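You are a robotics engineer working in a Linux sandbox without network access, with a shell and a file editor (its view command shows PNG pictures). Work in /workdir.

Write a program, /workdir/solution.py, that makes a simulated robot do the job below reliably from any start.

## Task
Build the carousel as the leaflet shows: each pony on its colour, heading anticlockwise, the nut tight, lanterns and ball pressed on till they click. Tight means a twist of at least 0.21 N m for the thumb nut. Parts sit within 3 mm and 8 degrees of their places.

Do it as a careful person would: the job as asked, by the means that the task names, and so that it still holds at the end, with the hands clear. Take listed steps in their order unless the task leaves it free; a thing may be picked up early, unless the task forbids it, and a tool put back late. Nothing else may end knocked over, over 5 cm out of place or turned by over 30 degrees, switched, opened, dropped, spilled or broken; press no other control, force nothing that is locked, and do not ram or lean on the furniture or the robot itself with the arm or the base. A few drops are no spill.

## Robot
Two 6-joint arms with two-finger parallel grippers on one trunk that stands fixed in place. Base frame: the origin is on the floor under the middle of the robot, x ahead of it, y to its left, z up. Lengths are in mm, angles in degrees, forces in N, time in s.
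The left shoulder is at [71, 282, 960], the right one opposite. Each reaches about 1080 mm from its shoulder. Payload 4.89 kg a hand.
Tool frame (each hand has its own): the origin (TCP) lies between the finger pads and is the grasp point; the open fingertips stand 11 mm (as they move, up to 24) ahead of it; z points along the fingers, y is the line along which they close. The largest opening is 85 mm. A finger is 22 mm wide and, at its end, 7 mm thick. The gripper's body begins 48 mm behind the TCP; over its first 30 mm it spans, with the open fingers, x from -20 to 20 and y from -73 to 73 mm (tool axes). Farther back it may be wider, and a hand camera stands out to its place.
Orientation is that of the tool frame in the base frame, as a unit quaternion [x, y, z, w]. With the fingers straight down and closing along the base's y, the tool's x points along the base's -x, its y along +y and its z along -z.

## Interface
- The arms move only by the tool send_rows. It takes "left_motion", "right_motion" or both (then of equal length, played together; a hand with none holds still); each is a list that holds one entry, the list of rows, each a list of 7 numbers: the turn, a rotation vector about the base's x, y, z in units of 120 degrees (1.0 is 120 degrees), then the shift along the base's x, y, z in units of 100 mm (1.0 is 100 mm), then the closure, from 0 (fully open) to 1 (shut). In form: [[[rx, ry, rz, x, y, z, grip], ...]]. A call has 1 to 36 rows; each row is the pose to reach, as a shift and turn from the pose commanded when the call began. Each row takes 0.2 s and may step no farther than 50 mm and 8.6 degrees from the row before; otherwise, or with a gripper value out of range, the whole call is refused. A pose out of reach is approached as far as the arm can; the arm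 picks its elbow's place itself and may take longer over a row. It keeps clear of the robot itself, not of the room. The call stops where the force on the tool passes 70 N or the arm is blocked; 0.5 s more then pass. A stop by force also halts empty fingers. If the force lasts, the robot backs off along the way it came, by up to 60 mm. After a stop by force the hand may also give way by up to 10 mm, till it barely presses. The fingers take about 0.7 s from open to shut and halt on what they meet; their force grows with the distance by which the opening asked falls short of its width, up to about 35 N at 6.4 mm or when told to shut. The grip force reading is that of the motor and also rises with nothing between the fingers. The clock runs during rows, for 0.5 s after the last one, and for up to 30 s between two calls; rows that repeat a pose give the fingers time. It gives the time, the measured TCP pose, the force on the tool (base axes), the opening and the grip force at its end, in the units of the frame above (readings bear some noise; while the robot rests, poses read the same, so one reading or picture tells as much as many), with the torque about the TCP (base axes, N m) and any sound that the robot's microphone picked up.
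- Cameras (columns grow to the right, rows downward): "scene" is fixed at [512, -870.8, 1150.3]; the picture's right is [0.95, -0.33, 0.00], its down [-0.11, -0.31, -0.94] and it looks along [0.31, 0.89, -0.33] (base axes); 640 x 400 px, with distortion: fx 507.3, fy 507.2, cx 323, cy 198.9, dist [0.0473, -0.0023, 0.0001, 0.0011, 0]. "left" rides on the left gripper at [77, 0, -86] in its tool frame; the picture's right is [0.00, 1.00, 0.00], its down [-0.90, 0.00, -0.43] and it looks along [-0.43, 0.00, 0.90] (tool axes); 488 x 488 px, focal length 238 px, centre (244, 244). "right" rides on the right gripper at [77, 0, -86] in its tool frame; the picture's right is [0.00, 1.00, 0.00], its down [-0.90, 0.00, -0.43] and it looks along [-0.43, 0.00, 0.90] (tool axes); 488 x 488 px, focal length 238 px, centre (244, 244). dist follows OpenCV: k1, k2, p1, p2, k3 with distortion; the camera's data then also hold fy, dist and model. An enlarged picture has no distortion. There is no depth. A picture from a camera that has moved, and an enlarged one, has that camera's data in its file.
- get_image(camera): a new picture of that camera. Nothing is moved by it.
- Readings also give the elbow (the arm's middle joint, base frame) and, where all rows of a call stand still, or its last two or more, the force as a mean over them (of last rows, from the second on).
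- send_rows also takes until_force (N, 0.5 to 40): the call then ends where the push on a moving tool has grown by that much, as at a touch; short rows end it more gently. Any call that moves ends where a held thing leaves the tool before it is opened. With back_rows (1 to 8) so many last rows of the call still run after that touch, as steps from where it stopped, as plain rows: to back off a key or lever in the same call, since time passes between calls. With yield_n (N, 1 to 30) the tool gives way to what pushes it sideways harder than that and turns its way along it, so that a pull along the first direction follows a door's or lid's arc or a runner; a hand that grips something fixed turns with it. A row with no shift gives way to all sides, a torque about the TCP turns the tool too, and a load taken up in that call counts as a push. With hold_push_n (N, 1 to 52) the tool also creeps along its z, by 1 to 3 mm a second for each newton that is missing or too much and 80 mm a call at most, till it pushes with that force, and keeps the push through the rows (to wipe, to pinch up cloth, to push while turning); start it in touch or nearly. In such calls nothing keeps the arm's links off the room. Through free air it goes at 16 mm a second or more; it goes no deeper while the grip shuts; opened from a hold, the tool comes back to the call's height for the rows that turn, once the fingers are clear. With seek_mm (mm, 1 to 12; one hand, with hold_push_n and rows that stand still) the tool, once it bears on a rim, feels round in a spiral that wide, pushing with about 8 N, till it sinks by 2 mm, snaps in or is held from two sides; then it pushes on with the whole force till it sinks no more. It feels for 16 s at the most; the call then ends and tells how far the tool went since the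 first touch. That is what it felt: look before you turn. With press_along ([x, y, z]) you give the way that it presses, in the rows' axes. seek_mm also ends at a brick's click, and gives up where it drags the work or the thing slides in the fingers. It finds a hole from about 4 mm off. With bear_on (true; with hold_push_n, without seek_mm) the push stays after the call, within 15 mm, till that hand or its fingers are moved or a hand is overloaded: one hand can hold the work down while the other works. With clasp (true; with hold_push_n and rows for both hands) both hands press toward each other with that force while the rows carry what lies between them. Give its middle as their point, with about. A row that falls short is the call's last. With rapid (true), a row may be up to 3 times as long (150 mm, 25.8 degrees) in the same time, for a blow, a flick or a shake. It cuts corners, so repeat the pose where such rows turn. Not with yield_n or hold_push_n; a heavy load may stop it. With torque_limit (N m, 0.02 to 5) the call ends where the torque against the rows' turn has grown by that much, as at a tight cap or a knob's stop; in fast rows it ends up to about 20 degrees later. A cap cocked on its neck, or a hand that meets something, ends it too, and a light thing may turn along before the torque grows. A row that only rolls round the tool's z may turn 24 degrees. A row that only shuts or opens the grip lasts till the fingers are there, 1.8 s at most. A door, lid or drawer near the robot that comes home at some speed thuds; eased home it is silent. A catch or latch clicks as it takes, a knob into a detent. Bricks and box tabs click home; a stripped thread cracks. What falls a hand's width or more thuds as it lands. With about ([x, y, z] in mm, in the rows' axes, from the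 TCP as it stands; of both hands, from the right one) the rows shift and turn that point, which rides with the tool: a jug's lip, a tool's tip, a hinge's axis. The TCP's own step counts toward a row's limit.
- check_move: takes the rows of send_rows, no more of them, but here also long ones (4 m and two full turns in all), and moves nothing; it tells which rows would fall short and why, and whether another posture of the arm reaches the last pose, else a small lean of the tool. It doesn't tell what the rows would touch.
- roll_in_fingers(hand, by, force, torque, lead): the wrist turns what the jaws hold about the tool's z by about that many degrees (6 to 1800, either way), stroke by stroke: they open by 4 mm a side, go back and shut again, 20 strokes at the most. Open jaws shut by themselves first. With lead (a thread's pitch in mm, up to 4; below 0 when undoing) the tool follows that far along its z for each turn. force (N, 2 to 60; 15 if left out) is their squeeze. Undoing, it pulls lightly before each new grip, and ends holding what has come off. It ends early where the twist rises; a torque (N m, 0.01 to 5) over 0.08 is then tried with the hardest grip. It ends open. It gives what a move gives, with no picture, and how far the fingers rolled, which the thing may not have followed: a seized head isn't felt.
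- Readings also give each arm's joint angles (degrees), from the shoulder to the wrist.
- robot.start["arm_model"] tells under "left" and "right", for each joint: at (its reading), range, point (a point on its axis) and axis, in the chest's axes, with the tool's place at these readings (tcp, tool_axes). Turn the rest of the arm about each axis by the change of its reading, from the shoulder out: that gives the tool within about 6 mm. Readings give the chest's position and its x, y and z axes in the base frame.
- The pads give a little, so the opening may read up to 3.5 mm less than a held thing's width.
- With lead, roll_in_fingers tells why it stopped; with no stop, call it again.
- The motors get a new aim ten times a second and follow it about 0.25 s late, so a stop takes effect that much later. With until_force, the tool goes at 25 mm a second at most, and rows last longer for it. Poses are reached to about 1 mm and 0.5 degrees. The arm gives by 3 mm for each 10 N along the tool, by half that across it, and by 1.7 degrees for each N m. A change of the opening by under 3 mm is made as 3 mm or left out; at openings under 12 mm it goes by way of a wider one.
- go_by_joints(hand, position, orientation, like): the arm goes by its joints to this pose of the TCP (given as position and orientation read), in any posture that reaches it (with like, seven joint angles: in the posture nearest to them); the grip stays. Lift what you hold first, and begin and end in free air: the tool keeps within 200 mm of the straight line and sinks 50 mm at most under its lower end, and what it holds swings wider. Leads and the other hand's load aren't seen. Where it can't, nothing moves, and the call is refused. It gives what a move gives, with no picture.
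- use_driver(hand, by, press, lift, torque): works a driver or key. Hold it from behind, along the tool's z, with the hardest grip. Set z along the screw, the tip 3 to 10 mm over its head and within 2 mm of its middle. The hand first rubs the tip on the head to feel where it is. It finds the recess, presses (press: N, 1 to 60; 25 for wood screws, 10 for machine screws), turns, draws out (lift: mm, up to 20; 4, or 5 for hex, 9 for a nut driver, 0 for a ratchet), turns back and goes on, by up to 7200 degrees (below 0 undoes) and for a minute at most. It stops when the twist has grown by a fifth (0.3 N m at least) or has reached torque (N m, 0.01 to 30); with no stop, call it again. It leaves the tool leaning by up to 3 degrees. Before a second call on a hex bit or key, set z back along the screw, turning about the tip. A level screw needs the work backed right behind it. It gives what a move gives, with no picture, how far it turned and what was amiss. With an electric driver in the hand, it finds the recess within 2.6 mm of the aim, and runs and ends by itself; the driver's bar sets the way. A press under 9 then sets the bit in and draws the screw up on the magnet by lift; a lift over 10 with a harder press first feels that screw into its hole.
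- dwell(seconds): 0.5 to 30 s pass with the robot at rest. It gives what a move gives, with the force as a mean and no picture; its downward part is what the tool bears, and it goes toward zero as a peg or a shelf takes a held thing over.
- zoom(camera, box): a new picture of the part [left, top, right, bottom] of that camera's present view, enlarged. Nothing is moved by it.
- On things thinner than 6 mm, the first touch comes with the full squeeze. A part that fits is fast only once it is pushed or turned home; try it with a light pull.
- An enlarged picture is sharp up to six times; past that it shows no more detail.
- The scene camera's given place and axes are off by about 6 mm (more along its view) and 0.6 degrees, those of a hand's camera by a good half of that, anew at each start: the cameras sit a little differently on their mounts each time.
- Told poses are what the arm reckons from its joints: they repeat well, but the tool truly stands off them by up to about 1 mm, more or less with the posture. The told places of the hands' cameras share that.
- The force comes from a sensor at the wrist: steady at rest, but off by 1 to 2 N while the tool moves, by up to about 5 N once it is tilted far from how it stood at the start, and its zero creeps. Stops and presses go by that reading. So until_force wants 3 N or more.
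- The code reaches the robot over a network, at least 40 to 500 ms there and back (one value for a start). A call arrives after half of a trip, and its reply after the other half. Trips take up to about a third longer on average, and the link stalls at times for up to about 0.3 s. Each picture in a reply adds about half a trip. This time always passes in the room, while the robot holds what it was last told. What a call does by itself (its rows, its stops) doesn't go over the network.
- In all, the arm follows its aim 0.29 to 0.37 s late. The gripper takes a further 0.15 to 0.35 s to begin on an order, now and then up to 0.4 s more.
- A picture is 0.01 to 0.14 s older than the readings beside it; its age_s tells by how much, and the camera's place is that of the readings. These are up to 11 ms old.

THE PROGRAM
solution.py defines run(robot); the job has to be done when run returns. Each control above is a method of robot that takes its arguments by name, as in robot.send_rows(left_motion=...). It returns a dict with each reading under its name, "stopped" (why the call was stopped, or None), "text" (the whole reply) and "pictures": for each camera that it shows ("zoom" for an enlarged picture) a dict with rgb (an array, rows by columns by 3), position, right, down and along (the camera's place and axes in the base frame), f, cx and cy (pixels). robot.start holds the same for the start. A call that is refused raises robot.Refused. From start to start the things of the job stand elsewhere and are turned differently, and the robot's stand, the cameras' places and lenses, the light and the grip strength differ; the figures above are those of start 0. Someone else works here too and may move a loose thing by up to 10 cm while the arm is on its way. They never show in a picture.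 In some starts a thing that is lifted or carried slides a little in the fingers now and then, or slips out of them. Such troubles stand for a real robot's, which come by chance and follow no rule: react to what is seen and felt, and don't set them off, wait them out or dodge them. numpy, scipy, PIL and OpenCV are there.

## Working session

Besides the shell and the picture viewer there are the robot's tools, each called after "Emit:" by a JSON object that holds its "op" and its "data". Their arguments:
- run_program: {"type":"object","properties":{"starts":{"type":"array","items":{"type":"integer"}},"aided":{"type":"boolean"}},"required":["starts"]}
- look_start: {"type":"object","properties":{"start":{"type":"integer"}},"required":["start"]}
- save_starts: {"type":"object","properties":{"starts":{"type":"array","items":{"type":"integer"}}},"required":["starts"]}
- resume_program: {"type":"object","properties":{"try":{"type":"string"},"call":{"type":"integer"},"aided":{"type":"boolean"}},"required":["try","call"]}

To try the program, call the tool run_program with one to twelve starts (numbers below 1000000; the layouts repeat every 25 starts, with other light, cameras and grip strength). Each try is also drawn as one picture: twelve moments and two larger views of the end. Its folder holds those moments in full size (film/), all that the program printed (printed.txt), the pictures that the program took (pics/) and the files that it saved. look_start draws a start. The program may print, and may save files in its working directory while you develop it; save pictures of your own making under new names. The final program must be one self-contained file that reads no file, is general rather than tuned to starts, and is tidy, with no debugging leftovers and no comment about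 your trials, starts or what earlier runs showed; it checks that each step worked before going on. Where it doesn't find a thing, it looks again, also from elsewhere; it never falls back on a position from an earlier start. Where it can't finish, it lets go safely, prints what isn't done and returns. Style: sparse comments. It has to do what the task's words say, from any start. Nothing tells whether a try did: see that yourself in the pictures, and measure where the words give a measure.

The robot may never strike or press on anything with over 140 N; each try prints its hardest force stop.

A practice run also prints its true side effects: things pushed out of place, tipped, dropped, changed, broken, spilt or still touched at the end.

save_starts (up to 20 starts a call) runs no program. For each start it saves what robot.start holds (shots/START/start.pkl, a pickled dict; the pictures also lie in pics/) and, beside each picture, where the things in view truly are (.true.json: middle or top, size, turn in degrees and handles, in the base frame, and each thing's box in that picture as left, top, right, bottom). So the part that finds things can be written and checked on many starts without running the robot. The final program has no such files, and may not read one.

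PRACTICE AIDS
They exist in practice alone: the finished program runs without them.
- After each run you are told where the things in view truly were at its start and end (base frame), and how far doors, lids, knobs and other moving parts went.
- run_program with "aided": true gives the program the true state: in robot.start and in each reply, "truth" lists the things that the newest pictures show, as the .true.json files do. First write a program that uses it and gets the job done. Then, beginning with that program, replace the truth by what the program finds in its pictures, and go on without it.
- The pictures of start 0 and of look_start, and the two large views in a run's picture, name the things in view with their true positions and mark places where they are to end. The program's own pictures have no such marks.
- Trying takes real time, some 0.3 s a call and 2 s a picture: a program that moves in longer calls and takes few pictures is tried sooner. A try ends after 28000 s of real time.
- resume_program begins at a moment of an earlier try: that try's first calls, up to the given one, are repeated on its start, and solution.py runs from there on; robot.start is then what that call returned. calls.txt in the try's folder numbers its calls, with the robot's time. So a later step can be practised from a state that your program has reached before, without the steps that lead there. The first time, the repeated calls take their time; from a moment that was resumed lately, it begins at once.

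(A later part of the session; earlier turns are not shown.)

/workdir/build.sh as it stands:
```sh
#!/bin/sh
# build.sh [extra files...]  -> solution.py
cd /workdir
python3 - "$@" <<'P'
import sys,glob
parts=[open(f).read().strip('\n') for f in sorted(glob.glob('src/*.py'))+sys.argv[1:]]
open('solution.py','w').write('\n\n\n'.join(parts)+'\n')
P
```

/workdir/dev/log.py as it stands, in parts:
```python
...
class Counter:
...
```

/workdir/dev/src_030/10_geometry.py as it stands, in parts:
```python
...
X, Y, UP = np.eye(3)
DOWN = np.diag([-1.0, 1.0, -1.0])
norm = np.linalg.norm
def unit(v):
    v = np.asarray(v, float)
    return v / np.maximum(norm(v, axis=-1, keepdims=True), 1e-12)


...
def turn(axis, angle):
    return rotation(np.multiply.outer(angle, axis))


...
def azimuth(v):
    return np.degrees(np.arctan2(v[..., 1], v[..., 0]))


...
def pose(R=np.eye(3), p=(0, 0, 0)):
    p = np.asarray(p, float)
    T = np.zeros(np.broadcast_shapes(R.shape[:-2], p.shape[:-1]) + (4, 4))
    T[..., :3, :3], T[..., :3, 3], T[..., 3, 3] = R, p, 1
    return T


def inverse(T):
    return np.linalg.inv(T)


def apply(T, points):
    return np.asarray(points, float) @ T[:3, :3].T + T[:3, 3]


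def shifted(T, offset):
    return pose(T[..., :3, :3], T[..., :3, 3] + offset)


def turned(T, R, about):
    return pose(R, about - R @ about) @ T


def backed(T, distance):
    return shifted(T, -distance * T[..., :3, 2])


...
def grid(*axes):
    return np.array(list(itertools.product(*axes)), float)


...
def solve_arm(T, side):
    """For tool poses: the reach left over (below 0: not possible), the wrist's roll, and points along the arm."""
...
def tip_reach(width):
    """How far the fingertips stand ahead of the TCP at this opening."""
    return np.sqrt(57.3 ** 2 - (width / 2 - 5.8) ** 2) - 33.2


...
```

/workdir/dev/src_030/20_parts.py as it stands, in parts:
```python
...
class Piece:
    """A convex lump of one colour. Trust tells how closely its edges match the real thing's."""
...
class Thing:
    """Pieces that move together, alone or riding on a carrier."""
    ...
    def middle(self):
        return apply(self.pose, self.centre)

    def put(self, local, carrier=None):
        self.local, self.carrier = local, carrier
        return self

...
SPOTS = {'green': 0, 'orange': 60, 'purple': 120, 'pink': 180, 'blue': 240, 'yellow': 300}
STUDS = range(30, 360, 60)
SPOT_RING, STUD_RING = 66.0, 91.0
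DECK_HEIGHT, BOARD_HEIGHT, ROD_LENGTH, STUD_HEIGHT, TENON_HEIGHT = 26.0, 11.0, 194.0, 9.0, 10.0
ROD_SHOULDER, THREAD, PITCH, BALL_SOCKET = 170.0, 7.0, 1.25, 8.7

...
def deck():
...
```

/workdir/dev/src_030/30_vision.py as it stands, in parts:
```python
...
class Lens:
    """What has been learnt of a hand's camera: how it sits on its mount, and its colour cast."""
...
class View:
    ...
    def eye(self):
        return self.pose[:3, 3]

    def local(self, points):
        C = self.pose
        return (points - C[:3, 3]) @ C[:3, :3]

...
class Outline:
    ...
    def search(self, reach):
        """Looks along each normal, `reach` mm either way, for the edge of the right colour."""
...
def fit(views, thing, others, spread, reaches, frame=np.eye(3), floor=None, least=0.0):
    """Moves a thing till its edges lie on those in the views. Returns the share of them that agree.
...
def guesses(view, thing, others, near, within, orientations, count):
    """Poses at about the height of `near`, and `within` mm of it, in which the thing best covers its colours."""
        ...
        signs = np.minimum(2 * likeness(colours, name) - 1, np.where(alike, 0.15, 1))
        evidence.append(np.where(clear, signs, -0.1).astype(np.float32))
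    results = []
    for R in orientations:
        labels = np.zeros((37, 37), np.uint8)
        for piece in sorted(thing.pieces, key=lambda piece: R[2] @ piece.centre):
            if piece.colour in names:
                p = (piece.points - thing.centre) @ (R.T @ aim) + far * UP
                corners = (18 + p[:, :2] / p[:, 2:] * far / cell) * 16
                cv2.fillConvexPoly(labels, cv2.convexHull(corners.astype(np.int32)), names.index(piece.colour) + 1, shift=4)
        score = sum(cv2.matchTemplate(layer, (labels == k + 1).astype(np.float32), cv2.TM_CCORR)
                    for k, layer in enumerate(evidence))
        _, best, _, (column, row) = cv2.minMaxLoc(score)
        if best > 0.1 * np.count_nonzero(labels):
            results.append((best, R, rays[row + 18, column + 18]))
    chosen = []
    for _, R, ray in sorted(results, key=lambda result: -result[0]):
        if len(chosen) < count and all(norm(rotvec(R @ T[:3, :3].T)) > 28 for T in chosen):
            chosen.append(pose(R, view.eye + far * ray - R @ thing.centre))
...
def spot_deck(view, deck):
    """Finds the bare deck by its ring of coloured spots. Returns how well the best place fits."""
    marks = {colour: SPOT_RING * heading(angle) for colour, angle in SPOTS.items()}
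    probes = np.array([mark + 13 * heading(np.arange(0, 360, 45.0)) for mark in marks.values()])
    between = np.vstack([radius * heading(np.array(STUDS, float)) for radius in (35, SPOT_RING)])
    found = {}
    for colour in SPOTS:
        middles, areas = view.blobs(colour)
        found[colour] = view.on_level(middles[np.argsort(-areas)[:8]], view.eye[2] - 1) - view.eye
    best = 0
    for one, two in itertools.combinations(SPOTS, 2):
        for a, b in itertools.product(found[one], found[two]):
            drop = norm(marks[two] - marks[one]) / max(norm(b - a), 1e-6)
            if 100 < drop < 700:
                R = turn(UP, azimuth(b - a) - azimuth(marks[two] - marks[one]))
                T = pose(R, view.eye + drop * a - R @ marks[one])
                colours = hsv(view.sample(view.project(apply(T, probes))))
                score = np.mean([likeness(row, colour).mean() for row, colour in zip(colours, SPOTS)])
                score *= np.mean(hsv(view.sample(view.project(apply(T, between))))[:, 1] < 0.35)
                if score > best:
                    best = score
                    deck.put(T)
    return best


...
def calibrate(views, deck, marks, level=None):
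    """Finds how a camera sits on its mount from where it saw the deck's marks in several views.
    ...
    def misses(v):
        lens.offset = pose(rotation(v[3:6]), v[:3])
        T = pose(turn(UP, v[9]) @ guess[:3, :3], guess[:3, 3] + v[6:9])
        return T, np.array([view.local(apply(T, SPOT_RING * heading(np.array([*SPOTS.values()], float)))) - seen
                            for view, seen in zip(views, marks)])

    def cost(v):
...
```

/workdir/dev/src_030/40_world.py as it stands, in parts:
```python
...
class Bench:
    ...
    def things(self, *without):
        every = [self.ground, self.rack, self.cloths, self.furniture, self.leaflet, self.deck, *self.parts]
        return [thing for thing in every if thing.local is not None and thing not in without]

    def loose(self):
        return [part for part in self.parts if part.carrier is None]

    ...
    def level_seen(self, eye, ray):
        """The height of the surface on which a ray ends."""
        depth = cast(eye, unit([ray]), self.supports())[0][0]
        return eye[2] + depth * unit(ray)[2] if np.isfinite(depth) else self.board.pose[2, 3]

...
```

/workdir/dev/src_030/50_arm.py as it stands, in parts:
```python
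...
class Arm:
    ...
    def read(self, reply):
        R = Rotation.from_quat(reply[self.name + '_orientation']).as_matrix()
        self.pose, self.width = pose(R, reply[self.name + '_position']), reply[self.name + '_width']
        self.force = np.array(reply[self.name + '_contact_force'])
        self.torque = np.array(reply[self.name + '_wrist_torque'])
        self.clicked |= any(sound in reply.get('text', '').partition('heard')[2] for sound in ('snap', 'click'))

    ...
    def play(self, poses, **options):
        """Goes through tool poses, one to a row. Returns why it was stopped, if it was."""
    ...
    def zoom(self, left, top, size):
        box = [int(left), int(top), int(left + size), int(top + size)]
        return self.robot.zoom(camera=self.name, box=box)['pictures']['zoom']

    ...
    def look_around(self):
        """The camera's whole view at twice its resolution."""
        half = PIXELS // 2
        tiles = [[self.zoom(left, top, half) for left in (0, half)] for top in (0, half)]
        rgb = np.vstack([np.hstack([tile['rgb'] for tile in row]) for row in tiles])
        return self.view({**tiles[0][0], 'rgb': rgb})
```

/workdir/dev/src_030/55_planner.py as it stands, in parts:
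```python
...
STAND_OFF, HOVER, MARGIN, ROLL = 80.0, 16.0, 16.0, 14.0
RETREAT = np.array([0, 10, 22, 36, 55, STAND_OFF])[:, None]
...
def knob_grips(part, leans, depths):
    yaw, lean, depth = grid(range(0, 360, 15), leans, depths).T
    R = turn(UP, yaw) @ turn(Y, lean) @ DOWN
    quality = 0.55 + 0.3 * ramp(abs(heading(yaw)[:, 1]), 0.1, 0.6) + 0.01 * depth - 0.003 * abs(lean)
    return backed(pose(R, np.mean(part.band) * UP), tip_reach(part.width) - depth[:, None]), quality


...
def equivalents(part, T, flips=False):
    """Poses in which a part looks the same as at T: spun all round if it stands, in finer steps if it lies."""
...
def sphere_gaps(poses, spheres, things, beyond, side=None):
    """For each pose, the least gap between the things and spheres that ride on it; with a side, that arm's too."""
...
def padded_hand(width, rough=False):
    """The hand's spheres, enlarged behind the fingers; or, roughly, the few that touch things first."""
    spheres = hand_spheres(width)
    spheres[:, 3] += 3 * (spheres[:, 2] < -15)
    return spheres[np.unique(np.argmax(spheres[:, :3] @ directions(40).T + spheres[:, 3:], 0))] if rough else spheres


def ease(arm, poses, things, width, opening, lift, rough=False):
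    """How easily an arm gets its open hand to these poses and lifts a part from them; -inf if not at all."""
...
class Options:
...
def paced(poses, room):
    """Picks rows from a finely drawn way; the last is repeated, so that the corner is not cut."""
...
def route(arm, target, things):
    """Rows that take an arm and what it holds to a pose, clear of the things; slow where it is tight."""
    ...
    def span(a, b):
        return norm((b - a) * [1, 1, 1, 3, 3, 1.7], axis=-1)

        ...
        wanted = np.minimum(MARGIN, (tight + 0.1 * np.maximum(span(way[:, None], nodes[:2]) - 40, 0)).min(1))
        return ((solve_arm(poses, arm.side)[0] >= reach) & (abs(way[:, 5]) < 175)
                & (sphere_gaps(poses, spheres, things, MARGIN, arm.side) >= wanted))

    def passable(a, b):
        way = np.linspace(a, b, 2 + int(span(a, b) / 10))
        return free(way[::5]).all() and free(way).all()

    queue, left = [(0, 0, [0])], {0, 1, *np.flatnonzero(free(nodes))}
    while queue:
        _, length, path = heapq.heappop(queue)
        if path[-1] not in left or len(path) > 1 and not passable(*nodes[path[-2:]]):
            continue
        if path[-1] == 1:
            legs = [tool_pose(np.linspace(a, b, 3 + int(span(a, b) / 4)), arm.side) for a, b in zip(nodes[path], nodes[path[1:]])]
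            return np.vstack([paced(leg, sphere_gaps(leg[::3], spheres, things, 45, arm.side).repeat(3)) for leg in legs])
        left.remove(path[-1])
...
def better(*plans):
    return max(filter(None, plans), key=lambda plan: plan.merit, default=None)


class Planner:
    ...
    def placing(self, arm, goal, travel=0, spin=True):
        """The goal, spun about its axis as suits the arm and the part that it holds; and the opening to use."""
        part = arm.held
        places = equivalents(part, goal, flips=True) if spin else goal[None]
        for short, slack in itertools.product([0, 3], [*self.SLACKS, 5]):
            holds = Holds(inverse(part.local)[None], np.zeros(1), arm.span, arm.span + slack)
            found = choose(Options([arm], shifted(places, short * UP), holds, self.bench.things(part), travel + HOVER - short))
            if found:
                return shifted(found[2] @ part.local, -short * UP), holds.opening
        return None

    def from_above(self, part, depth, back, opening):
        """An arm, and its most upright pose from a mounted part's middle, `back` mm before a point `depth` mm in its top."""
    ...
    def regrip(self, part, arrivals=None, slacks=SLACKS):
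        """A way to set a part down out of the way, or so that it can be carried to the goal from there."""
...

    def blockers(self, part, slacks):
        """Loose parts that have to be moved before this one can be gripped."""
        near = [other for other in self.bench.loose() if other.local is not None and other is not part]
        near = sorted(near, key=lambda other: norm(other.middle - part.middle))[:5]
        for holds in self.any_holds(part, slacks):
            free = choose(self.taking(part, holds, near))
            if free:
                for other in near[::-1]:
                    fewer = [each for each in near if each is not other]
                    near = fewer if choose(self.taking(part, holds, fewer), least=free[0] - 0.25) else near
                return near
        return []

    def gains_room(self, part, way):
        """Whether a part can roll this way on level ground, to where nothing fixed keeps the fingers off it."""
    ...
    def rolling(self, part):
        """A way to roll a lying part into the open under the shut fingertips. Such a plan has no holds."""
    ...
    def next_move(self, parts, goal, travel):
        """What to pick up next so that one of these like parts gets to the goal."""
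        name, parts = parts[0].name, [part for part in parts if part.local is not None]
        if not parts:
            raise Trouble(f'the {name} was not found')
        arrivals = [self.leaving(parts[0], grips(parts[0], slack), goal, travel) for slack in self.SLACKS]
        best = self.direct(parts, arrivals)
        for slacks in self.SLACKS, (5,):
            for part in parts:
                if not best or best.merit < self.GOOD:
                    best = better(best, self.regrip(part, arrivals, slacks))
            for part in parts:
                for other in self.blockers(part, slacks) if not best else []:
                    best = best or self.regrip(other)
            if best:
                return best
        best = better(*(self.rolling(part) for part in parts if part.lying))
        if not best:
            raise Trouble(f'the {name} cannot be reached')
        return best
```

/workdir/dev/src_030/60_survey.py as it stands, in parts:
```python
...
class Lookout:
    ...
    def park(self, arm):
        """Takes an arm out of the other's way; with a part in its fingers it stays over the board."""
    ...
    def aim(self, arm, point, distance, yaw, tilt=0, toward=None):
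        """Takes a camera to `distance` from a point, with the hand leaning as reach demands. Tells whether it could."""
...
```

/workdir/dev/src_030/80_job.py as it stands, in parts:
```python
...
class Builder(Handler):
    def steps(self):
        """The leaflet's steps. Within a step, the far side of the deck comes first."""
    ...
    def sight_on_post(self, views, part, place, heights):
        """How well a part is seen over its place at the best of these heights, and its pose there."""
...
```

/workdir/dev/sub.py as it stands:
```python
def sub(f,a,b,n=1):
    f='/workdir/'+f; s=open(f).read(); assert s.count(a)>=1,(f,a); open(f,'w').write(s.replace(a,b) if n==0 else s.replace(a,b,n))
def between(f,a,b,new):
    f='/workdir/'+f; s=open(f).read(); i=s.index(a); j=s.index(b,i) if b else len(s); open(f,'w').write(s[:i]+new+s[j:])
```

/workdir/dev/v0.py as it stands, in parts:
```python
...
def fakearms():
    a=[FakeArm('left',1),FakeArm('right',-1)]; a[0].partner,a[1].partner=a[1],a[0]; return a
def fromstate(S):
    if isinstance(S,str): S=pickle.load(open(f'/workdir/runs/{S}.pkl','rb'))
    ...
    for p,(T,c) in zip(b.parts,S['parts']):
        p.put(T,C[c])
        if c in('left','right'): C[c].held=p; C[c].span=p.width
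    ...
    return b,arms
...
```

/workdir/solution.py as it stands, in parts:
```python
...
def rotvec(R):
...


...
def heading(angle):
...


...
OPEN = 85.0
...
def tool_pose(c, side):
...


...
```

```bash
cd /workdir && python3 - <<'P'
import glob,re,collections
# number of feel attempts per pony insertion
c=collections.Counter()
for f in sorted(glob.glob('runs/028_*/log.txt')+glob.glob('runs/030_*/log.txt')):
    L=open(f).read().split('\n'); n=0; on=False; out=[]
    for l in L:
        if 'PICK' in l and 'pony' in l: on=True; n=0
        if on and "'until_force': 3" in l: n+=1
        if 'INSERT' in l and 'pony' in l: c[n]+=1; out.append(n); on=False
    print(f.split('/')[1],out)
print(c)
P
grep -n "def showfits" -A22 dev/v0.py
```

```text
028_start126 [6, 1, 1, 2, 1, 1]
028_start127 [1, 1, 1, 1, 1, 1]
028_start128 [1, 1, 1, 1, 1, 1]
028_start130 [2, 1, 2, 1, 1, 1]
028_start131 [1, 1, 1, 1, 1, 1]
028_start132 [1, 1, 1, 1, 2, 1]
028_start133 [2, 1, 1, 1, 1, 1]
028_start134 [1, 2, 1, 1, 1, 1]
028_start135 [1, 1, 1, 1, 1, 1]
028_start138 [2, 1, 1, 1, 1, 1]
028_start141 [1, 1, 2, 1, 1, 1]
028_start147 [1, 1, 1, 1, 1, 1]
030_start136 [1, 1, 2, 1, 1, 1]
030_start137 [4, 1, 1, 1, 1, 1]
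030_start139 [1, 1, 1, 1, 1, 1]
030_start140 [1, 1, 1, 1, 1, 1]
030_start142 [4, 2, 1, 1, 1, 1]
030_start143 [1, 1, 1, 1, 1, 1]
030_start145 [4, 1, 1, 1, 1, 1]
030_start148 [1, 1, 1, 1, 1, 2]
030_start149 [1, 1, 2, 2, 1, 1]
030_start150 [1, 1, 1, 2, 1, 1]
030_start154 [1, 1, 1, 1, 1, 1]
030_start169 [1, 1, 1, 1, 1, 1]
Counter({1: 126, 2: 14, 4: 3, 6: 1})
130:def showfits(run,ns,size=470,out='/tmp/a.png'):
131-    ims=[]
132-    for n in ns:
133-        v,th,others,T0,b=loadfit(run,n); ims.append(overlay(v,[th],others,size=size,name=f'{n} {th.name}'))
134-    sheet(ims,out)
```

```bash
cd /workdir && ls runs/030_start148/state*.pkl | tr '\n' ' '; cat dev/plan_eval.py | head -40; awk '/STATE lantern 5/{f=1} f{print} /PICK lantern/{if(f)exit}' runs/030_start148/log.txt | grep -v "fit " | cut -c1-170 | tail -22; grep -n "^def " dev/v0.py
```

```text
runs/030_start148/state114.pkl runs/030_start148/state137.pkl runs/030_start148/state172.pkl runs/030_start148/state190.pkl runs/030_start148/state225.pkl runs/030_start148/state260.pkl runs/030_start148/state296.pkl runs/030_start148/state324.pkl runs/030_start148/state446.pkl runs/030_start148/state482.pkl runs/030_start148/state501.pkl runs/030_start148/state584.pkl runs/030_start148/state602.pkl runs/030_start148/state619.pkl runs/030_start148/state67.pkl runs/030_start148/state708.pkl runs/030_start148/state736.pkl runs/030_start148/state755.pkl runs/030_start148/state824.pkl runs/030_start148/state860.pkl runs/030_start148/state90.pkl exec(open('/workdir/dev/v0.py').read())
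def desc(T,P):
    G=inverse(P)@T; z=G[:3,2]; tilt=angle_between(z,-UP)*np.sign(G[2,0]+1e-9); return f'b{tilt:.0f}'
def plan_all(b,tag):
    arms=fakearms(); P=Planner(b,arms); job=Builder.__new__(Builder); job.bench=b; s=f'{tag} deck {b.deck.pose[:2,3].round()}: '; t0=time.time()
    for step in job.steps():
        if any(p.carrier is b.deck and norm(apply(p.local,p.centre)-apply(step.place,p.centre))<1 for p in step.parts): continue
        parts=[p for p in step.parts if p.carrier is None]; goal=b.deck.pose@step.place; s+=f' {step.name[:2]}'; t=time.time()
        for _ in range(6):
            try: plan=P.next_move(parts,goal,step.travel); rest=plan.rest
            except Trouble as e: s+=f':FAIL({e})'; parts[0].put(step.place,b.deck); break
            if rest is None:
                s+=f':{plan.arm.name[0]}{plan.merit:.1f}{desc(plan.pick,plan.part.pose)}'+('n' if plan.holds.opening<plan.holds.width+10 else ''); plan.part.put(step.place,b.deck); break
            s+=f'[{plan.part.name[:2]} {plan.merit:.1f} '+(f'{plan.holds.opening:.0f}/{plan.holds.width:.0f}]' if plan.holds else f'ROLL {(rest-plan.part.pose)[:2,3]} z {plan.pick[:3,2]}]'); plan.part.put(rest)
        if time.time()-t>15: s+=f'({time.time()-t:.0f}s)'
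    print(s,f'{time.time()-t0:.0f}s',flush=True)
for a in sys.argv[1:] or STARTS:
    plan_all(loadworld(int(a)) if str(a).isdigit() else fromstate(a)[0],a)
[385 920]   r play 16  at [ 793.3  -86.2 1011.4] err [ 0.2 -0.2  0.3] f [-0.8 -0.2 -0.2] w 84.9 
[390 926]   r play 11  at [ 750.8 -389.6 1011.4] err [-0.2 -0.2  0.3] f [-0.1  0.2 -0.1] w 84.9 
[395 931]   r play 9  at [ 923.1 -281.7 1016.3] err [ 0.7  0.2 -0.3] f [0.1 0.  0.2] w 84.9 
[400 953]   l play 4  at [ 450.3  440.  1070.1] err [0.1 0.  0. ] f [0.2 1.  0.4] w 0.0 
[401 957]   r play 16  at [ 449.7 -439.9 1069.5] err [-0.3  0.1 -0.5] f [ 0.  -0.5  0.2] w 84.9 
[402 962]   l play 20  at [918.3 476.8 848.5] err [-0.3  0.6 -0.4] f [0.4 0.2 0.4] w 0.0 
[403 962]  sighting lantern 0.86 (array([977. , 485.2, 747.1]), array([1., 0., 0.]))
[404 966]   l play 9  at [958.9 477.2 787.4] err [-0.  -0.7  0.6] f [ 0.2 -0.6  0.8] w 0.0 
[405 969]   l play 14 {'until_force': 3} at [959.  477.2 778.4] err [0.1 0.  3. ] f [0.6 0.2 1.9] w 0.0 stopped in row 13 (left hand): the force on the tool changed by as
[406 970]   l play 2 {'hold_push_n': 5, 'press_along': [0, 0, -1]} at [959.1 477.3 778.1] err [ 0.1  0.1 -0.3] f [0.6 0.2 4. ] w 0.0 
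[407 975]   l play 19 {'hold_push_n': 5, 'press_along': [0, 0, -1]} at [958.4 505.3 778. ] err [ 0.1  0.  -0.1] f [ 0.6 -1.4  4.8] w 0.0 
[408 978]   l play 6  at [958.3 505.2 785. ] err [-0.1 -0.1 -3. ] f [ 0.5 -0.5  0.9] w 0.0 
[409 980]   l play 8  at [923.2 504.4 845.4] err [ 0.   0.5 -0.1] f [ 0.5  0.3 -0.1] w 0.0 
[410 987]   l play 4  at [923.2 504.3 845.4] err [ 0.  -0.1  0. ] f [ 0.5  0.3 -0.4] w 30.0 
[411 992]   l play 19  at [961.4 506.3 847.9] err [0.2 0.2 0.4] f [0.8 0.2 1. ] w 30.0 
[412 992]  sighting lantern 0.87 (array([976.7, 499.3, 747.2]), array([1., 0., 0.]))
[413 994]   l play 4  at [964.1 503.4 817.6] err [-0.7 -0.5  0.3] f [0.4 0.2 0.2] w 30.0 
[414 996]   l play 5  at [968.3 502.2 791.3] err [ 0.7 -0.  -0.2] f [0.5 0.5 0.4] w 30.0 
[415 998]   l play 6 {'until_force': 5} at [969.5 500.7 767.4] err [-0.7  0.1 -0.3] f [-0.3 -0.1  1.1] w 30.0 
[416 1001]   l play 4  at [969.6 500.7 767.5] err [0.1 0.  0.1] f [ 0.1 -0.2  1. ] w 15.3 
[417 1003]   l play 5  at [969.5 500.5 781.4] err [-0.1 -0.2 -0.1] f [0.3 0.  0. ] w 15.3 
[418 1003] PICK lantern left merit 2.26 open 30/16 STAGE ok True lean -96 tcp [-21.2   0.2   8.3]
6:def se3(v): return pose(rotation(v[3:]),v[:3])
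7:def sheet(ims,out='/tmp/a.png',W=1900):
15:def overlay(view,things,others=(),size=470,crop=False,name='',reach=1.0,found=True):
29:def loadpic(path):
33:def lenses1():
37:def residuals(views,thing,others=()):
44:def loadstart(n):
52:def loadworld(n):
56:def start1():
64:def resmap(views,thing,others=(),key=None,reach=1.2,each=False):
74:def shapefit(make,p0,groups,others=lambda:[],iters=4,each=0.0,sig=1.0,reach=(1.5,1.2,1,.8,.8,.8)):
109:def fakearms():
111:def fromstate(S):
119:def loadfit(run,n):
130:def showfits(run,ns,size=470,out='/tmp/a.png'):
```

```bash
cd /workdir && sed -n 109,129p dev/v0.py; cat > /tmp/t.py <<'P'
exec(open('/workdir/dev/v0.py').read())
b=fromstate('030_start148/state324')[0]
arms=fakearms(); P=Planner(b,arms)
L=[p for p in b.lanterns if p.carrier is None][0]
print(L.middle,L.pose[:3,2],apply(inverse(b.board.pose),L.middle))
T0=L.pose
rng=np.random.default_rng(0)
for k in range(6):
    T=T0 if k==0 else turned(shifted(T0,rng.normal(0,[1.5,1.5,0.5])),turn(UP,rng.normal(0,3)),L.middle)
    L.put(T); t=time.time()
    ways=unit(np.cross(L.pose[:3,2],[UP,-UP])); s=''
    for way in ways:
        points=apply(T,L.points)+ROLL*way
        gaps={th.name:round(th.gaps(points,np.zeros(len(points)),5).min(),1) for th in b.things(L,b.ground)}
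        gaps={k:v for k,v in gaps.items() if v<5}
        s+=f' way {way[:2].round(1)} gaps {gaps} lev {b.level_seen(L.middle+40*way,-UP)-points[:,2].min():.1f} gains {P.gains_room(L,way)}'
    r=P.rolling(L)
    print(L.middle.round(1),s,r and r.merit,round(time.time()-t))
P
OMP_NUM_THREADS=1 python3 /tmp/t.py
```

```text
def fakearms():
    a=[FakeArm('left',1),FakeArm('right',-1)]; a[0].partner,a[1].partner=a[1],a[0]; return a
def fromstate(S):
    if isinstance(S,str): S=pickle.load(open(f'/workdir/runs/{S}.pkl','rb'))
    b=Bench(); arms=fakearms(); b.board.put(S['board']); b.leaflet.put(S['leaflet']); b.deck.put(S['deck']); C={None:None,'deck':b.deck,'left':arms[0],'right':arms[1]}
    for p,(T,c) in zip(b.parts,S['parts']):
        p.put(T,C[c])
        if c in('left','right'): C[c].held=p; C[c].span=p.width
    for a,(o,bal,op) in zip(arms,S['lens']): a.lens.offset,a.lens.balance,a.opening=o,bal,op
    return b,arms
def loadfit(run,n):
    vs,name,T0,T1,S=pickle.load(open(f'/workdir/runs/{run}/fit{n}.pkl','rb')); told,rgb,f,mid,off,bal,hands,w=vs[0]; b,arms=fromstate(S)
    L=Lens(); L.offset,L.balance=off,bal; v=View(dict(right=told[:3,0],down=told[:3,1],along=told[:3,2],position=told[:3,3],rgb=rgb,f=f,cx=mid[0]+.5,cy=mid[1]+.5),L,w)
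    v.rgb=rgb.astype(np.float32)/255
    for a in arms:
        if a.held: a.set(hands[0])
    if name=='carousel': th=b.carousel(); others=b.scenery()
    elif name=='deck': th=deck(); others=[]
    else:
        th=min([p for p in b.parts if p.name==name and p.local is not None],key=lambda p:norm(p.pose-T1)); others=b.things(th)
    th.put(T1); return v,th,others,T0,b
[976.73 484.63 747.77] [ 1.    0.03 -0.01] [118.26 445.09  -3.37]
[976.7 484.6 747.8]  way [ 0. -1.] gaps {} lev 8.0 gains False way [-0.  1.] gaps {} lev 0.4 gains True None 1
[976.9 484.4 748.1]  way [ 0. -1.] gaps {} lev 8.0 gains False way [-0.  1.] gaps {} lev 0.0 gains True None 1
[975.9 485.1 748.4]  way [ 0.1 -1. ] gaps {} lev 8.0 gains False way [-0.1  1. ] gaps {} lev -0.3 gains True 1.3123769063322828 1
[975.7 482.7 747.5]  way [ 0. -1.] gaps {} lev 8.0 gains False way [-0.  1.] gaps {} lev 0.7 gains True None 1
[973.3 484.4 747.2]  way [-0. -1.] gaps {} lev 8.0 gains False way [0. 1.] gaps {} lev 1.0 gains True 1.499338669223865 1
[975.9 484.3 748. ]  way [ 0.1 -1. ] gaps {} lev 8.0 gains False way [-0.1  1. ] gaps {} lev 0.2 gains True 1.1935044979540823 1
```

```bash
cd /workdir && cat > /tmp/t.py <<'P'
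exec(open('/workdir/dev/v0.py').read())
b=fromstate('030_start148/state324')[0]
arms=fakearms(); P=Planner(b,arms)
part=[p for p in b.lanterns if p.carrier is None][0]
points, things = apply(part.pose, part.points), b.things(part)
top = points[points[:, 2] > points[:, 2].max() - 0.5].mean(0); print(top)
way=unit(np.cross(part.pose[:3, 2], -UP)); print(way)
lean, yaw = grid(range(-45, 46, 5), [0, 180]).T
R = turn(way, lean) @ turn(UP, azimuth(way) + yaw) @ DOWN
edge = tip_reach(0) * R[:, :, 2] - 7 * R[:, :, 1] * np.sign(R[:, 2:, 1].round(3))
poses = pose(R, top - ROLL / 2 * way - edge)
arm=arms[0]
for i in range(len(poses)):
    s=f'{lean[i]:.0f} {yaw[i]:.0f} '
    for k in (0,2):
        T=shifted(poses[i],k*ROLL*way); W=backed(T[None,None],RETREAT)
        sp=solve_arm(W,1)[0].min()
        g={th.name:round(sphere_gaps(W,padded_hand(0),[th],8,1).min(),1) for th in things}
        s+=f' | spare {sp:.0f} '+str({k:float(v) for k,v in g.items() if v<4})
    if solve_arm(poses[i],1)[0]>-20: print(s)
P
OMP_NUM_THREADS=1 python3 /tmp/t.py
```

```text
[965.65 484.26 755.77]
[-0.03  1.    0.  ]
-45 0  | spare 82 {'orange pony': -14.7, 'blue pony': 2.3} | spare 82 {'orange pony': -14.6}
-45 180  | spare 69 {'orange pony': -18.0, 'blue pony': 2.3} | spare 67 {}
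-40 0  | spare 89 {'orange pony': -10.2, 'blue pony': 3.5} | spare 90 {'orange pony': -13.6}
-40 180  | spare 69 {'orange pony': -14.4, 'blue pony': 3.5} | spare 67 {}
-35 0  | spare 89 {'orange pony': 0.3, 'blue pony': 1.3} | spare 91 {'orange pony': -4.3}
-35 180  | spare 68 {'orange pony': -3.6, 'blue pony': 1.3} | spare 66 {}
-30 0  | spare 89 {'blue pony': 1.2} | spare 91 {'blue pony': 0.3}
-30 180  | spare 68 {'blue pony': -1.3} | spare 66 {}
-25 0  | spare 90 {'blue pony': 2.2} | spare 91 {'blue pony': -4.1}
-25 180  | spare 68 {'blue pony': -6.4} | spare 66 {}
-20 0  | spare 90 {'blue pony': 3.3} | spare 91 {'blue pony': -4.3}
-20 180  | spare 68 {'blue pony': -7.1} | spare 66 {}
-15 0  | spare 73 {'blue pony': 3.1} | spare 72 {'blue pony': -5.5}
-15 180  | spare 68 {'blue pony': -8.1} | spare 66 {}
-10 0  | spare 51 {'blue pony': 3.6} | spare 50 {'blue pony': -4.8}
-10 180  | spare 51 {'blue pony': -7.1} | spare 50 {}
-5 0  | spare 26 {} | spare 25 {'blue pony': -0.3}
-5 180  | spare 26 {'blue pony': -1.6} | spare 25 {}
0 0  | spare 2 {} | spare 1 {'blue pony': 1.8}
0 180  | spare 2 {'blue pony': 0.5} | spare 1 {}
5 0  | spare -23 {} | spare -24 {}
5 180  | spare -23 {'blue pony': 3.0} | spare -24 {}
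```

```bash
cd /workdir && python3 - <<'P'
exec(open('dev/sub.py').read())
f='src/55_planner.py'
sub(f,'''    def blockers(self, part, slacks):
        """Loose parts that have to be moved before this one can be gripped."""
        near = [other for other in self.bench.loose() if other.local is not None and other is not part]
        near = sorted(near, key=lambda other: norm(other.middle - part.middle))[:5]
''','''    def neighbours(self, part):
        near = [other for other in self.bench.loose() if other.local is not None and other is not part]
        return sorted(near, key=lambda other: norm(other.middle - part.middle))[:5]

    def blockers(self, part, slacks):
        """Loose parts that have to be moved before this one can be gripped."""
        near = self.neighbours(part)
''')
sub(f,'''        best = better(*(self.rolling(part) for part in parts if part.lying))
        if not best:
''','''        best = better(*(self.rolling(part) for part in parts if part.lying))
        for other in self.neighbours(parts[0]):
            if not best and norm(other.middle - parts[0].middle) < other.radius + 90:
                best = self.regrip(other)
        if not best:
''')
P
OMP_NUM_THREADS=1 timeout 550 python3 dev/plan_eval.py 030_start148/state324
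```

```text
030_start148/state324 deck [860.  40.]:  la[bl 3.4 26/12][la 1.7 ROLL [-0.45 13.99] z [ 0.17  0.01 -0.98]][la 2.3 30/16]:l2.3b-28(17s) gr[gr 3.0 26/12]:r3.0b-42 or:l3.4b-14 ye:l3.0b-35 pu:l3.4b-7 bl:r3.4b-7 pi:l3.4b-7 ca:r3.2b-42 co:r2.1b-42 nu:l2.8b-42 ba:r2.9b77 28s
```

```bash
cd /workdir && python3 - <<'P'
import glob,re
# tighten summary + any notable messages
for f in sorted(glob.glob('runs/030_*/log.txt')):
    L=open(f).read().split('\n')
    tl=[re.search(r'thread_left (\S+)',l).group(1) for l in L if ' thread_left ' in l and 'fit' not in l]
    tw=sum(' twist ' in l for l in L)
    snaps=sum('snap' in l for l in L)
    other=set(re.sub(r'[-\d.]+','#',l.split('!!')[1])[:80] for l in L if '!!' in l and 'rolled' not in l and 'snap' not in l and 'first touch' not in l)
    fz=max(float(re.search(r' f \[\s*(\S+)\s+(\S+)\s+([^\]\s]+)',l).group(3)) for l in L if ' play ' in l)
    print(f.split('/')[1][4:],tl,tw,'snaps',snaps,'maxfz',fz,other)
P
```

```text
start136 ['6.12', '3.71', '1.32', '-1.21', '-1.35'] 1 snaps 7 maxfz 13.6 set()
start137 ['6.45', '3.86', '1.75', '-1.04', '-1.14'] 1 snaps 7 maxfz 13.1 set()
start139 ['6.32', '3.86', '1.70', '-0.98', '-0.95'] 1 snaps 7 maxfz 14.6 set()
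start140 ['5.66', '3.13', '1.01', '-1.61'] 1 snaps 7 maxfz 11.8 set()
start142 ['5.57', '3.27', '0.67', '-1.76', '-2.08'] 1 snaps 7 maxfz 8.5 set()
start143 ['6.37', '4.15', '1.78', '-1.08', '-0.73'] 1 snaps 7 maxfz 13.7 set()
start145 ['7.00', '4.56', '1.97', '-0.37', '-0.45'] 1 snaps 7 maxfz 13.1 set()
start148 ['6.62', '4.17', '1.93', '-0.60', '-0.46'] 1 snaps 7 maxfz 21.1 set()
start149 ['6.75', '4.33', '2.00', '-0.58', '-0.77'] 1 snaps 7 maxfz 14.2 set()
start150 ['6.02', '3.47', '1.21', '-1.44'] 1 snaps 7 maxfz 17.3 set()
start154 ['6.35', '4.13', '1.65', '-0.81'] 1 snaps 7 maxfz 12.9 set()
start169 ['7.12', '4.44', '1.87', '-0.24'] 1 snaps 7 maxfz 9.2 set()
```

```bash
cd /workdir && ./build.sh && wc solution.py && awk 'length>125{print NR": "length}' solution.py | tr '\n' ' '; python3 - <<'P'
import ast,re,collections
src=open('/workdir/solution.py').read(); t=ast.parse(src)
words=collections.Counter(re.findall(r'[A-Za-z_]\w*',src))
defs=[n.name for n in ast.walk(t) if isinstance(n,(ast.FunctionDef,ast.ClassDef))]
print('unused defs',[d for d in defs if words[d]<2 and not d.startswith('__')])
names={n.id for n in ast.walk(t) if isinstance(n,ast.Name) and isinstance(n.ctx,ast.Store)}
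loads={n.id for n in ast.walk(t) if isinstance(n,ast.Name) and isinstance(n.ctx,ast.Load)}
print('stored never loaded',names-loads)
at={n.attr for n in ast.walk(t) if isinstance(n,ast.Attribute) and isinstance(n.ctx,ast.Store)}
al={n.attr for n in ast.walk(t) if isinstance(n,ast.Attribute) and isinstance(n.ctx,ast.Load)}
print('attrs never loaded',at-al)
for f in ast.walk(t):
    if isinstance(f,ast.FunctionDef):
        st={n.id for n in ast.walk(f) if isinstance(n,ast.Name) and isinstance(n.ctx,ast.Store)}|{a.arg for a in f.args.args}
        ld={n.id for n in ast.walk(f) if isinstance(n,ast.Name) and isinstance(n.ctx,ast.Load)}
        if st-ld-{'_','self'}: print(f.name,st-ld)
import builtins
known=names|set(defs)|set(dir(builtins))|{a.arg for n in ast.walk(t) if isinstance(n,ast.arguments) for a in n.args+n.kwonlyargs+[x for x in(n.vararg,n.kwarg) if x]}|{(a.asname or a.name) for n in ast.walk(t) if isinstance(n,(ast.Import,ast.ImportFrom)) for a in n.names}|{n.name for n in ast.walk(t) if isinstance(n,ast.ExceptHandler)}
print('undefined',loads-known)
P
grep -n "#" solution.py | grep -v "# ------"; grep -n "open(\|truth\|pickle\|print" solution.py
```

```text
 1921 11369 95566 solution.py
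1182: 130 1218: 127 unused defs ['run']
stored never loaded {'GOOD', '_', 'EYES'}
attrs never loaded set()
undefined set()
425:# hue, its spread, least and most saturation
1350:    # camera places over the board, for the left hand; the right one takes their mirror images
1661:TWIST = 0.26  # N m; 0.21 is asked for
1892:                print(f'{step.name}: {trouble}')
1901:                print(f'{arm.name} hand: {trouble}')
1908:            print(trouble)
1921:    print('Not done: ' + ', '.join(undone) if undone else 'The carousel is built.')
```

```bash
cd /workdir && awk 'length>120{print NR": "length": "$0}' solution.py | cut -c1-150
```

```text
535: 122:                 points.append(corners[b[k]] + (corners[a[k]] - corners[b[k]]) * ((ends[k] - along) / lengths[k])[:, None])
659: 124:                 cv2.fillConvexPoly(labels, cv2.convexHull(corners.astype(np.int32)), names.index(piece.colour) + 1, shift=4)
749: 121:         self.cloths = Thing('cloths', [Piece('blue', np.array(blue, float), 0), Piece('pink', np.array(pink, float), 0)])
925: 123:             rows = np.column_stack([rotvec(batch[:, :3, :3] @ base[:3, :3].T) / 120, (batch[:, :3, 3] - base[:3, 3]) / 100,
947: 122:         return norm((self.pose - target)[:3, 3]) < distance and norm(rotvec(self.pose[:3, :3] @ target[:3, :3].T)) < angle
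962: 124:         """Pushes straight down with a force, on the spot or `along` poses; with `seek`, feels that far round for a hole."""
1051: 124:         poses, quality = knob_grips(part, *(range(-105, 106, 15), (4.5, 9, 15)) if anyhow else (range(-49, 50, 7), (9, 15)))
1098: 124:             room[some] = np.minimum(room[some], sphere_gaps(way[some], padded_hand(gap, rough), things, 8, arm.side).min(1))
1160: 122:     noise = random.normal([-30, 0, 70, 0, 0, 0], [70, 70, 60, 18, 18, 40], (120, 6)) * np.linspace(0.3, 1.4, 120)[:, None]
1161: 121:     nodes = np.vstack([nodes, nodes[0] + random.uniform(-0.3, 1.3, (120, 1)).clip(0, 1) * (nodes[1] - nodes[0]) + noise])
1182: 130:             legs = [tool_pose(np.linspace(a, b, 3 + int(span(a, b) / 4)), arm.side) for a, b in zip(nodes[path], nodes[path[1:]])]
1183: 122:             return np.vstack([paced(leg, sphere_gaps(leg[::3], spheres, things, 45, arm.side).repeat(3)) for leg in legs])
1218: 127:             found = choose(Options([arm], shifted(places, short * UP), holds, self.bench.things(part), travel + HOVER - short))
1224: 125:         """An arm, and its most upright pose from a mounted part's middle, `back` mm before a point `depth` mm in its top."""
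1230: 122:             poses = backed(pose(turn(heading(toward + swerve - 90), lean) @ turn(UP, toward + twist) @ DOWN, point), back)
1314: 124:                 merit = sum(ease(arm, shifted(poses, k * ROLL * way), things, 0, 0, 10) for k in (0, 2)) - 0.002 * abs(lean)
1372: 123:             poses = np.array([pose(R, spot - R @ apply(arm.held.local, arm.held.centre)) for spot in spots for R in spins])
1435: 123:                         marks.append(view.local(apply(seen.pose, SPOT_RING * heading(np.array([*SPOTS.values()], float)))))
1484: 123:         return [arm.look_around()] if self.aim(arm, apply(board, [x, y * arm.side, 346]), 0, azimuth(board[:3, 0])) else []
1553: 122:         twists, spread = sorted(range(-part.sway, part.sway + 1, 15), key=abs), [4, 1.5, 4, 2, 8 if part.sway else 2.5, 2]
1869: 121:             score, T = self.sight_on_post(views, part, step.place, np.linspace(step.travel, 0, 2 + int(step.travel / 6)))
```

```bash
cd /workdir && cp solution.py /tmp/before.py && python3 - <<'P'
exec(open('dev/sub.py').read())
v='src/30_vision.py'
sub(v,"""                points.append(corners[b[k]] + (corners[a[k]] - corners[b[k]]) * ((ends[k] - along) / lengths[k])[:, None])
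""","""                rest = (ends[k] - along) / lengths[k]
                points.append(corners[b[k]] + (corners[a[k]] - corners[b[k]]) * rest[:, None])
""")
sub(v,"""                corners = (18 + p[:, :2] / p[:, 2:] * far / cell) * 16
                cv2.fillConvexPoly(labels, cv2.convexHull(corners.astype(np.int32)), names.index(piece.colour) + 1, shift=4)
""","""                corners = ((18 + p[:, :2] / p[:, 2:] * far / cell) * 16).astype(np.int32)
                cv2.fillConvexPoly(labels, cv2.convexHull(corners), names.index(piece.colour) + 1, shift=4)
""")
sub(v,"""        return T, np.array([view.local(apply(T, SPOT_RING * heading(np.array([*SPOTS.values()], float)))) - seen
                            for view, seen in zip(views, marks)])
""","""        return T, np.array([view.local(apply(T, SPOT_MIDDLES)) - seen for view, seen in zip(views, marks)])
""")
sub(v,"""    marks = {colour: SPOT_RING * heading(angle) for colour, angle in SPOTS.items()}
    probes = np.array([mark + 13 * heading(np.arange(0, 360, 45.0)) for mark in marks.values()])
""","""    marks = dict(zip(SPOTS, SPOT_MIDDLES))
    probes = SPOT_MIDDLES[:, None] + 13 * heading(np.arange(0, 360, 45.0))
""")
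sub('src/20_parts.py',"SPOT_RING, STUD_RING = 66.0, 91.0\n","SPOT_RING, STUD_RING = 66.0, 91.0\nSPOT_MIDDLES = SPOT_RING * heading(np.array([*SPOTS.values()], float))\n")
sub('src/40_world.py',"""        self.cloths = Thing('cloths', [Piece('blue', np.array(blue, float), 0), Piece('pink', np.array(pink, float), 0)])
""","""        self.cloths = Thing('cloths', [Piece('blue', np.array(blue, float), 0),
                                       Piece('pink', np.array(pink, float), 0)])
""")
a='src/50_arm.py'
sub(a,"""            rows = np.column_stack([rotvec(batch[:, :3, :3] @ base[:3, :3].T) / 120, (batch[:, :3, 3] - base[:3, 3]) / 100,
                                    np.full(len(batch), 1 - self.opening / OPEN)])
""","""            turns, shifts = rotvec(batch[:, :3, :3] @ base[:3, :3].T), batch[:, :3, 3] - base[:3, 3]
            rows = np.column_stack([turns / 120, shifts / 100, np.full(len(batch), 1 - self.opening / OPEN)])
""")
sub(a,"""        return norm((self.pose - target)[:3, 3]) < distance and norm(rotvec(self.pose[:3, :3] @ target[:3, :3].T)) < angle
""","""        shift, spin = (self.pose - target)[:3, 3], rotvec(self.pose[:3, :3] @ target[:3, :3].T)
        return norm(shift) < distance and norm(spin) < angle
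""")
sub(a,"Pushes straight down with a force, on the spot or `along` poses; with `seek`, feels that far round for a hole.","Pushes down with a force, on the spot or `along` poses; with `seek`, feels that far round for a hole.")
p='src/55_planner.py'
sub(p,"""        poses, quality = knob_grips(part, *(range(-105, 106, 15), (4.5, 9, 15)) if anyhow else (range(-49, 50, 7), (9, 15)))
""","""        leans, depths = (range(-105, 106, 15), (4.5, 9, 15)) if anyhow else (range(-49, 50, 7), (9, 15))
        poses, quality = knob_grips(part, leans, depths)
""")
sub(p,"""            room[some] = np.minimum(room[some], sphere_gaps(way[some], padded_hand(gap, rough), things, 8, arm.side).min(1))
""","""            gaps = sphere_gaps(way[some], padded_hand(gap, rough), things, 8, arm.side)
            room[some] = np.minimum(room[some], gaps.min(1))
""")
sub(p,"""    noise = random.normal([-30, 0, 70, 0, 0, 0], [70, 70, 60, 18, 18, 40], (120, 6)) * np.linspace(0.3, 1.4, 120)[:, None]
    nodes = np.vstack([nodes, nodes[0] + random.uniform(-0.3, 1.3, (120, 1)).clip(0, 1) * (nodes[1] - nodes[0]) + noise])
""","""    noise = random.normal([-30, 0, 70, 0, 0, 0], [70, 70, 60, 18, 18, 40], (120, 6))
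    between = nodes[0] + random.uniform(-0.3, 1.3, (120, 1)).clip(0, 1) * (nodes[1] - nodes[0])
    nodes = np.vstack([nodes, between + noise * np.linspace(0.3, 1.4, 120)[:, None]])
""")
sub(p,"""            legs = [tool_pose(np.linspace(a, b, 3 + int(span(a, b) / 4)), arm.side) for a, b in zip(nodes[path], nodes[path[1:]])]
            return np.vstack([paced(leg, sphere_gaps(leg[::3], spheres, things, 45, arm.side).repeat(3)) for leg in legs])
""","""            return np.vstack([leg(a, b) for a, b in zip(nodes[path], nodes[path[1:]])])
""")
sub(p,"""    queue, left = [(0, 0, [0])]""","""    def leg(a, b):
        poses = tool_pose(np.linspace(a, b, 3 + int(span(a, b) / 4)), arm.side)
        return paced(poses, sphere_gaps(poses[::3], spheres, things, 45, arm.side).repeat(3))

    queue, left = [(0, 0, [0])]""")
sub(p,"""        part = arm.held
        places = equivalents(part, goal, flips=True) if spin""","""        part, things = arm.held, self.bench.things(arm.held)
        places = equivalents(part, goal, flips=True) if spin""")
sub(p,"holds, self.bench.things(part), travel + HOVER - short))","holds, things, travel + HOVER - short))")
sub(p,"An arm, and its most upright pose from a mounted part's middle, `back` mm before a point `depth` mm in its top.","An arm, and its most upright pose from a mounted part's middle: `back` mm from a point `depth` mm in it.")
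sub(p,"""            poses = backed(pose(turn(heading(toward + swerve - 90), lean) @ turn(UP, toward + twist) @ DOWN, point), back)
""","""            R = turn(heading(toward + swerve - 90), lean) @ turn(UP, toward + twist) @ DOWN
            poses = backed(pose(R, point), back)
""")
sub(p,"""                merit = sum(ease(arm, shifted(poses, k * ROLL * way), things, 0, 0, 10) for k in (0, 2)) - 0.002 * abs(lean)
""","""                merit = sum(ease(arm, shifted(poses, k * ROLL * way), things, 0, 0, 10) for k in (0, 2))
                merit -= 0.002 * abs(lean)
""")
s='src/60_survey.py'
sub(s,"""            poses = np.array([pose(R, spot - R @ apply(arm.held.local, arm.held.centre)) for spot in spots for R in spins])
""","""            middle = apply(arm.held.local, arm.held.centre)
            poses = np.array([pose(R, spot - R @ middle) for spot in spots for R in spins])
""")
sub(s,"apply(seen.pose, SPOT_RING * heading(np.array([*SPOTS.values()], float)))))","apply(seen.pose, SPOT_MIDDLES)))")
sub(s,"""        return [arm.look_around()] if self.aim(arm, apply(board, [x, y * arm.side, 346]), 0, azimuth(board[:3, 0])) else []
""","""        there = self.aim(arm, apply(board, [x, y * arm.side, 346]), 0, azimuth(board[:3, 0]))
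        return [arm.look_around()] if there else []
""")
sub('src/70_handling.py',"""        twists, spread = sorted(range(-part.sway, part.sway + 1, 15), key=abs), [4, 1.5, 4, 2, 8 if part.sway else 2.5, 2]
""","""        twists = sorted(range(-part.sway, part.sway + 1, 15), key=abs)
        spread = [4, 1.5, 4, 2, 8 if part.sway else 2.5, 2]
""")
sub('src/80_job.py',"""            score, T = self.sight_on_post(views, part, step.place, np.linspace(step.travel, 0, 2 + int(step.travel / 6)))
""","""            heights = np.linspace(step.travel, 0, 2 + int(step.travel / 6))
            score, T = self.sight_on_post(views, part, step.place, heights)
""")
P
./build.sh; awk 'length>120{print NR": "length}' solution.py
cat > /tmp/t.py <<'P'
import importlib.util,pickle,numpy as np
def load(n,f):
    s=importlib.util.spec_from_file_location(n,f); m=importlib.util.module_from_spec(s); s.loader.exec_module(m); return m
S=pickle.load(open('/workdir/runs/030_start148/state296.pkl','rb'))
start=pickle.load(open('/workdir/shots/3/start.pkl','rb'))
out=[]
for m in load('a','/tmp/before.py'),load('b','/workdir/solution.py'):
    class R:
        Refused=RuntimeError; rows=[]
        def send_rows(s,**k):
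            s.rows.append(k); return {**start,'stopped':'x'}
    R.start=start; r=R(); r.rows=[]; j=m.Builder(r); b=j.bench
    b.board.put(S['board']); b.leaflet.put(S['leaflet']); b.deck.put(S['deck'])
    for p,(T,c) in zip(b.parts,S['parts']): p.put(T,b.deck if c=='deck' else None)
    a=j.arms[0]; res=[]
    st=[s for s in j.steps() if 'pony' in s.name][0]
    pl=j.planner.next_move(st.parts,b.deck.pose@st.place,st.travel); res+=[pl.pick,pl.merit]
    way=m.route(pl.arm,m.backed(pl.pick,80),b.things()); res.append(way)
    pl.arm.play(list(way)); res.append(np.array(list(r.rows[0].values())[0]))
    res.append(j.planner.from_above(b.drums[-1],5,10,40)[1])
    v=m.View(start['pictures']['left'],m.Lens(),85); d=m.deck(); res.append(m.spot_deck(v,d))
    if d.local is not None:
        res.append(m.fit([v],d,[],[5,5,10,.5,.5,3],[4,2,1])); res.append(d.pose)
        res.append(np.array(m.guesses(v,d,[],d.middle,30,m.turn(m.UP,np.arange(0,360,30.)),2)))
        res.append(m.calibrate([v],d,[v.local(m.apply(d.pose,66*m.heading(np.arange(0,360,60.))))+.3])[0])
    a.held=b.collar.put(np.eye(4),a); a.span=26
    res.append(j.planner.placing(a,b.deck.pose@m.pose(p=[0,0,140]),50) is None); res.append(a.near(a.pose,1))
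    try: j.park(a)
    except m.Trouble: res.append(np.array(list(r.rows[-2].values())[0]))
    out.append(res)
print(len(out[0]),[bool(np.allclose(x,y)) for x,y in zip(*out)])
P
OMP_NUM_THREADS=1 python3 /tmp/t.py
```

```text
13 [True, True, True, True, True, True, True, True, True, True, True, True, True]
```

```bash
cd /workdir && cp solution.py dev/solution_031.py && head -12 solution.py && tail -8 solution.py
```

```text
"""Builds the table carousel: drums, lanterns, ponies, canopy, collar, thumb nut and ball.

Lengths are in mm, angles in degrees. Poses are 4x4 matrices in the base frame.
"""
import heapq
import itertools
from collections import namedtuple
from functools import cached_property

import cv2
import numpy as np
from scipy.optimize import least_squares


def run(robot):
    builder = Builder(robot)
    undone = builder.build()
    for arm in builder.arms:
        builder.let_go(arm)
    print('Not done: ' + ', '.join(undone) if undone else 'The carousel is built.')
```

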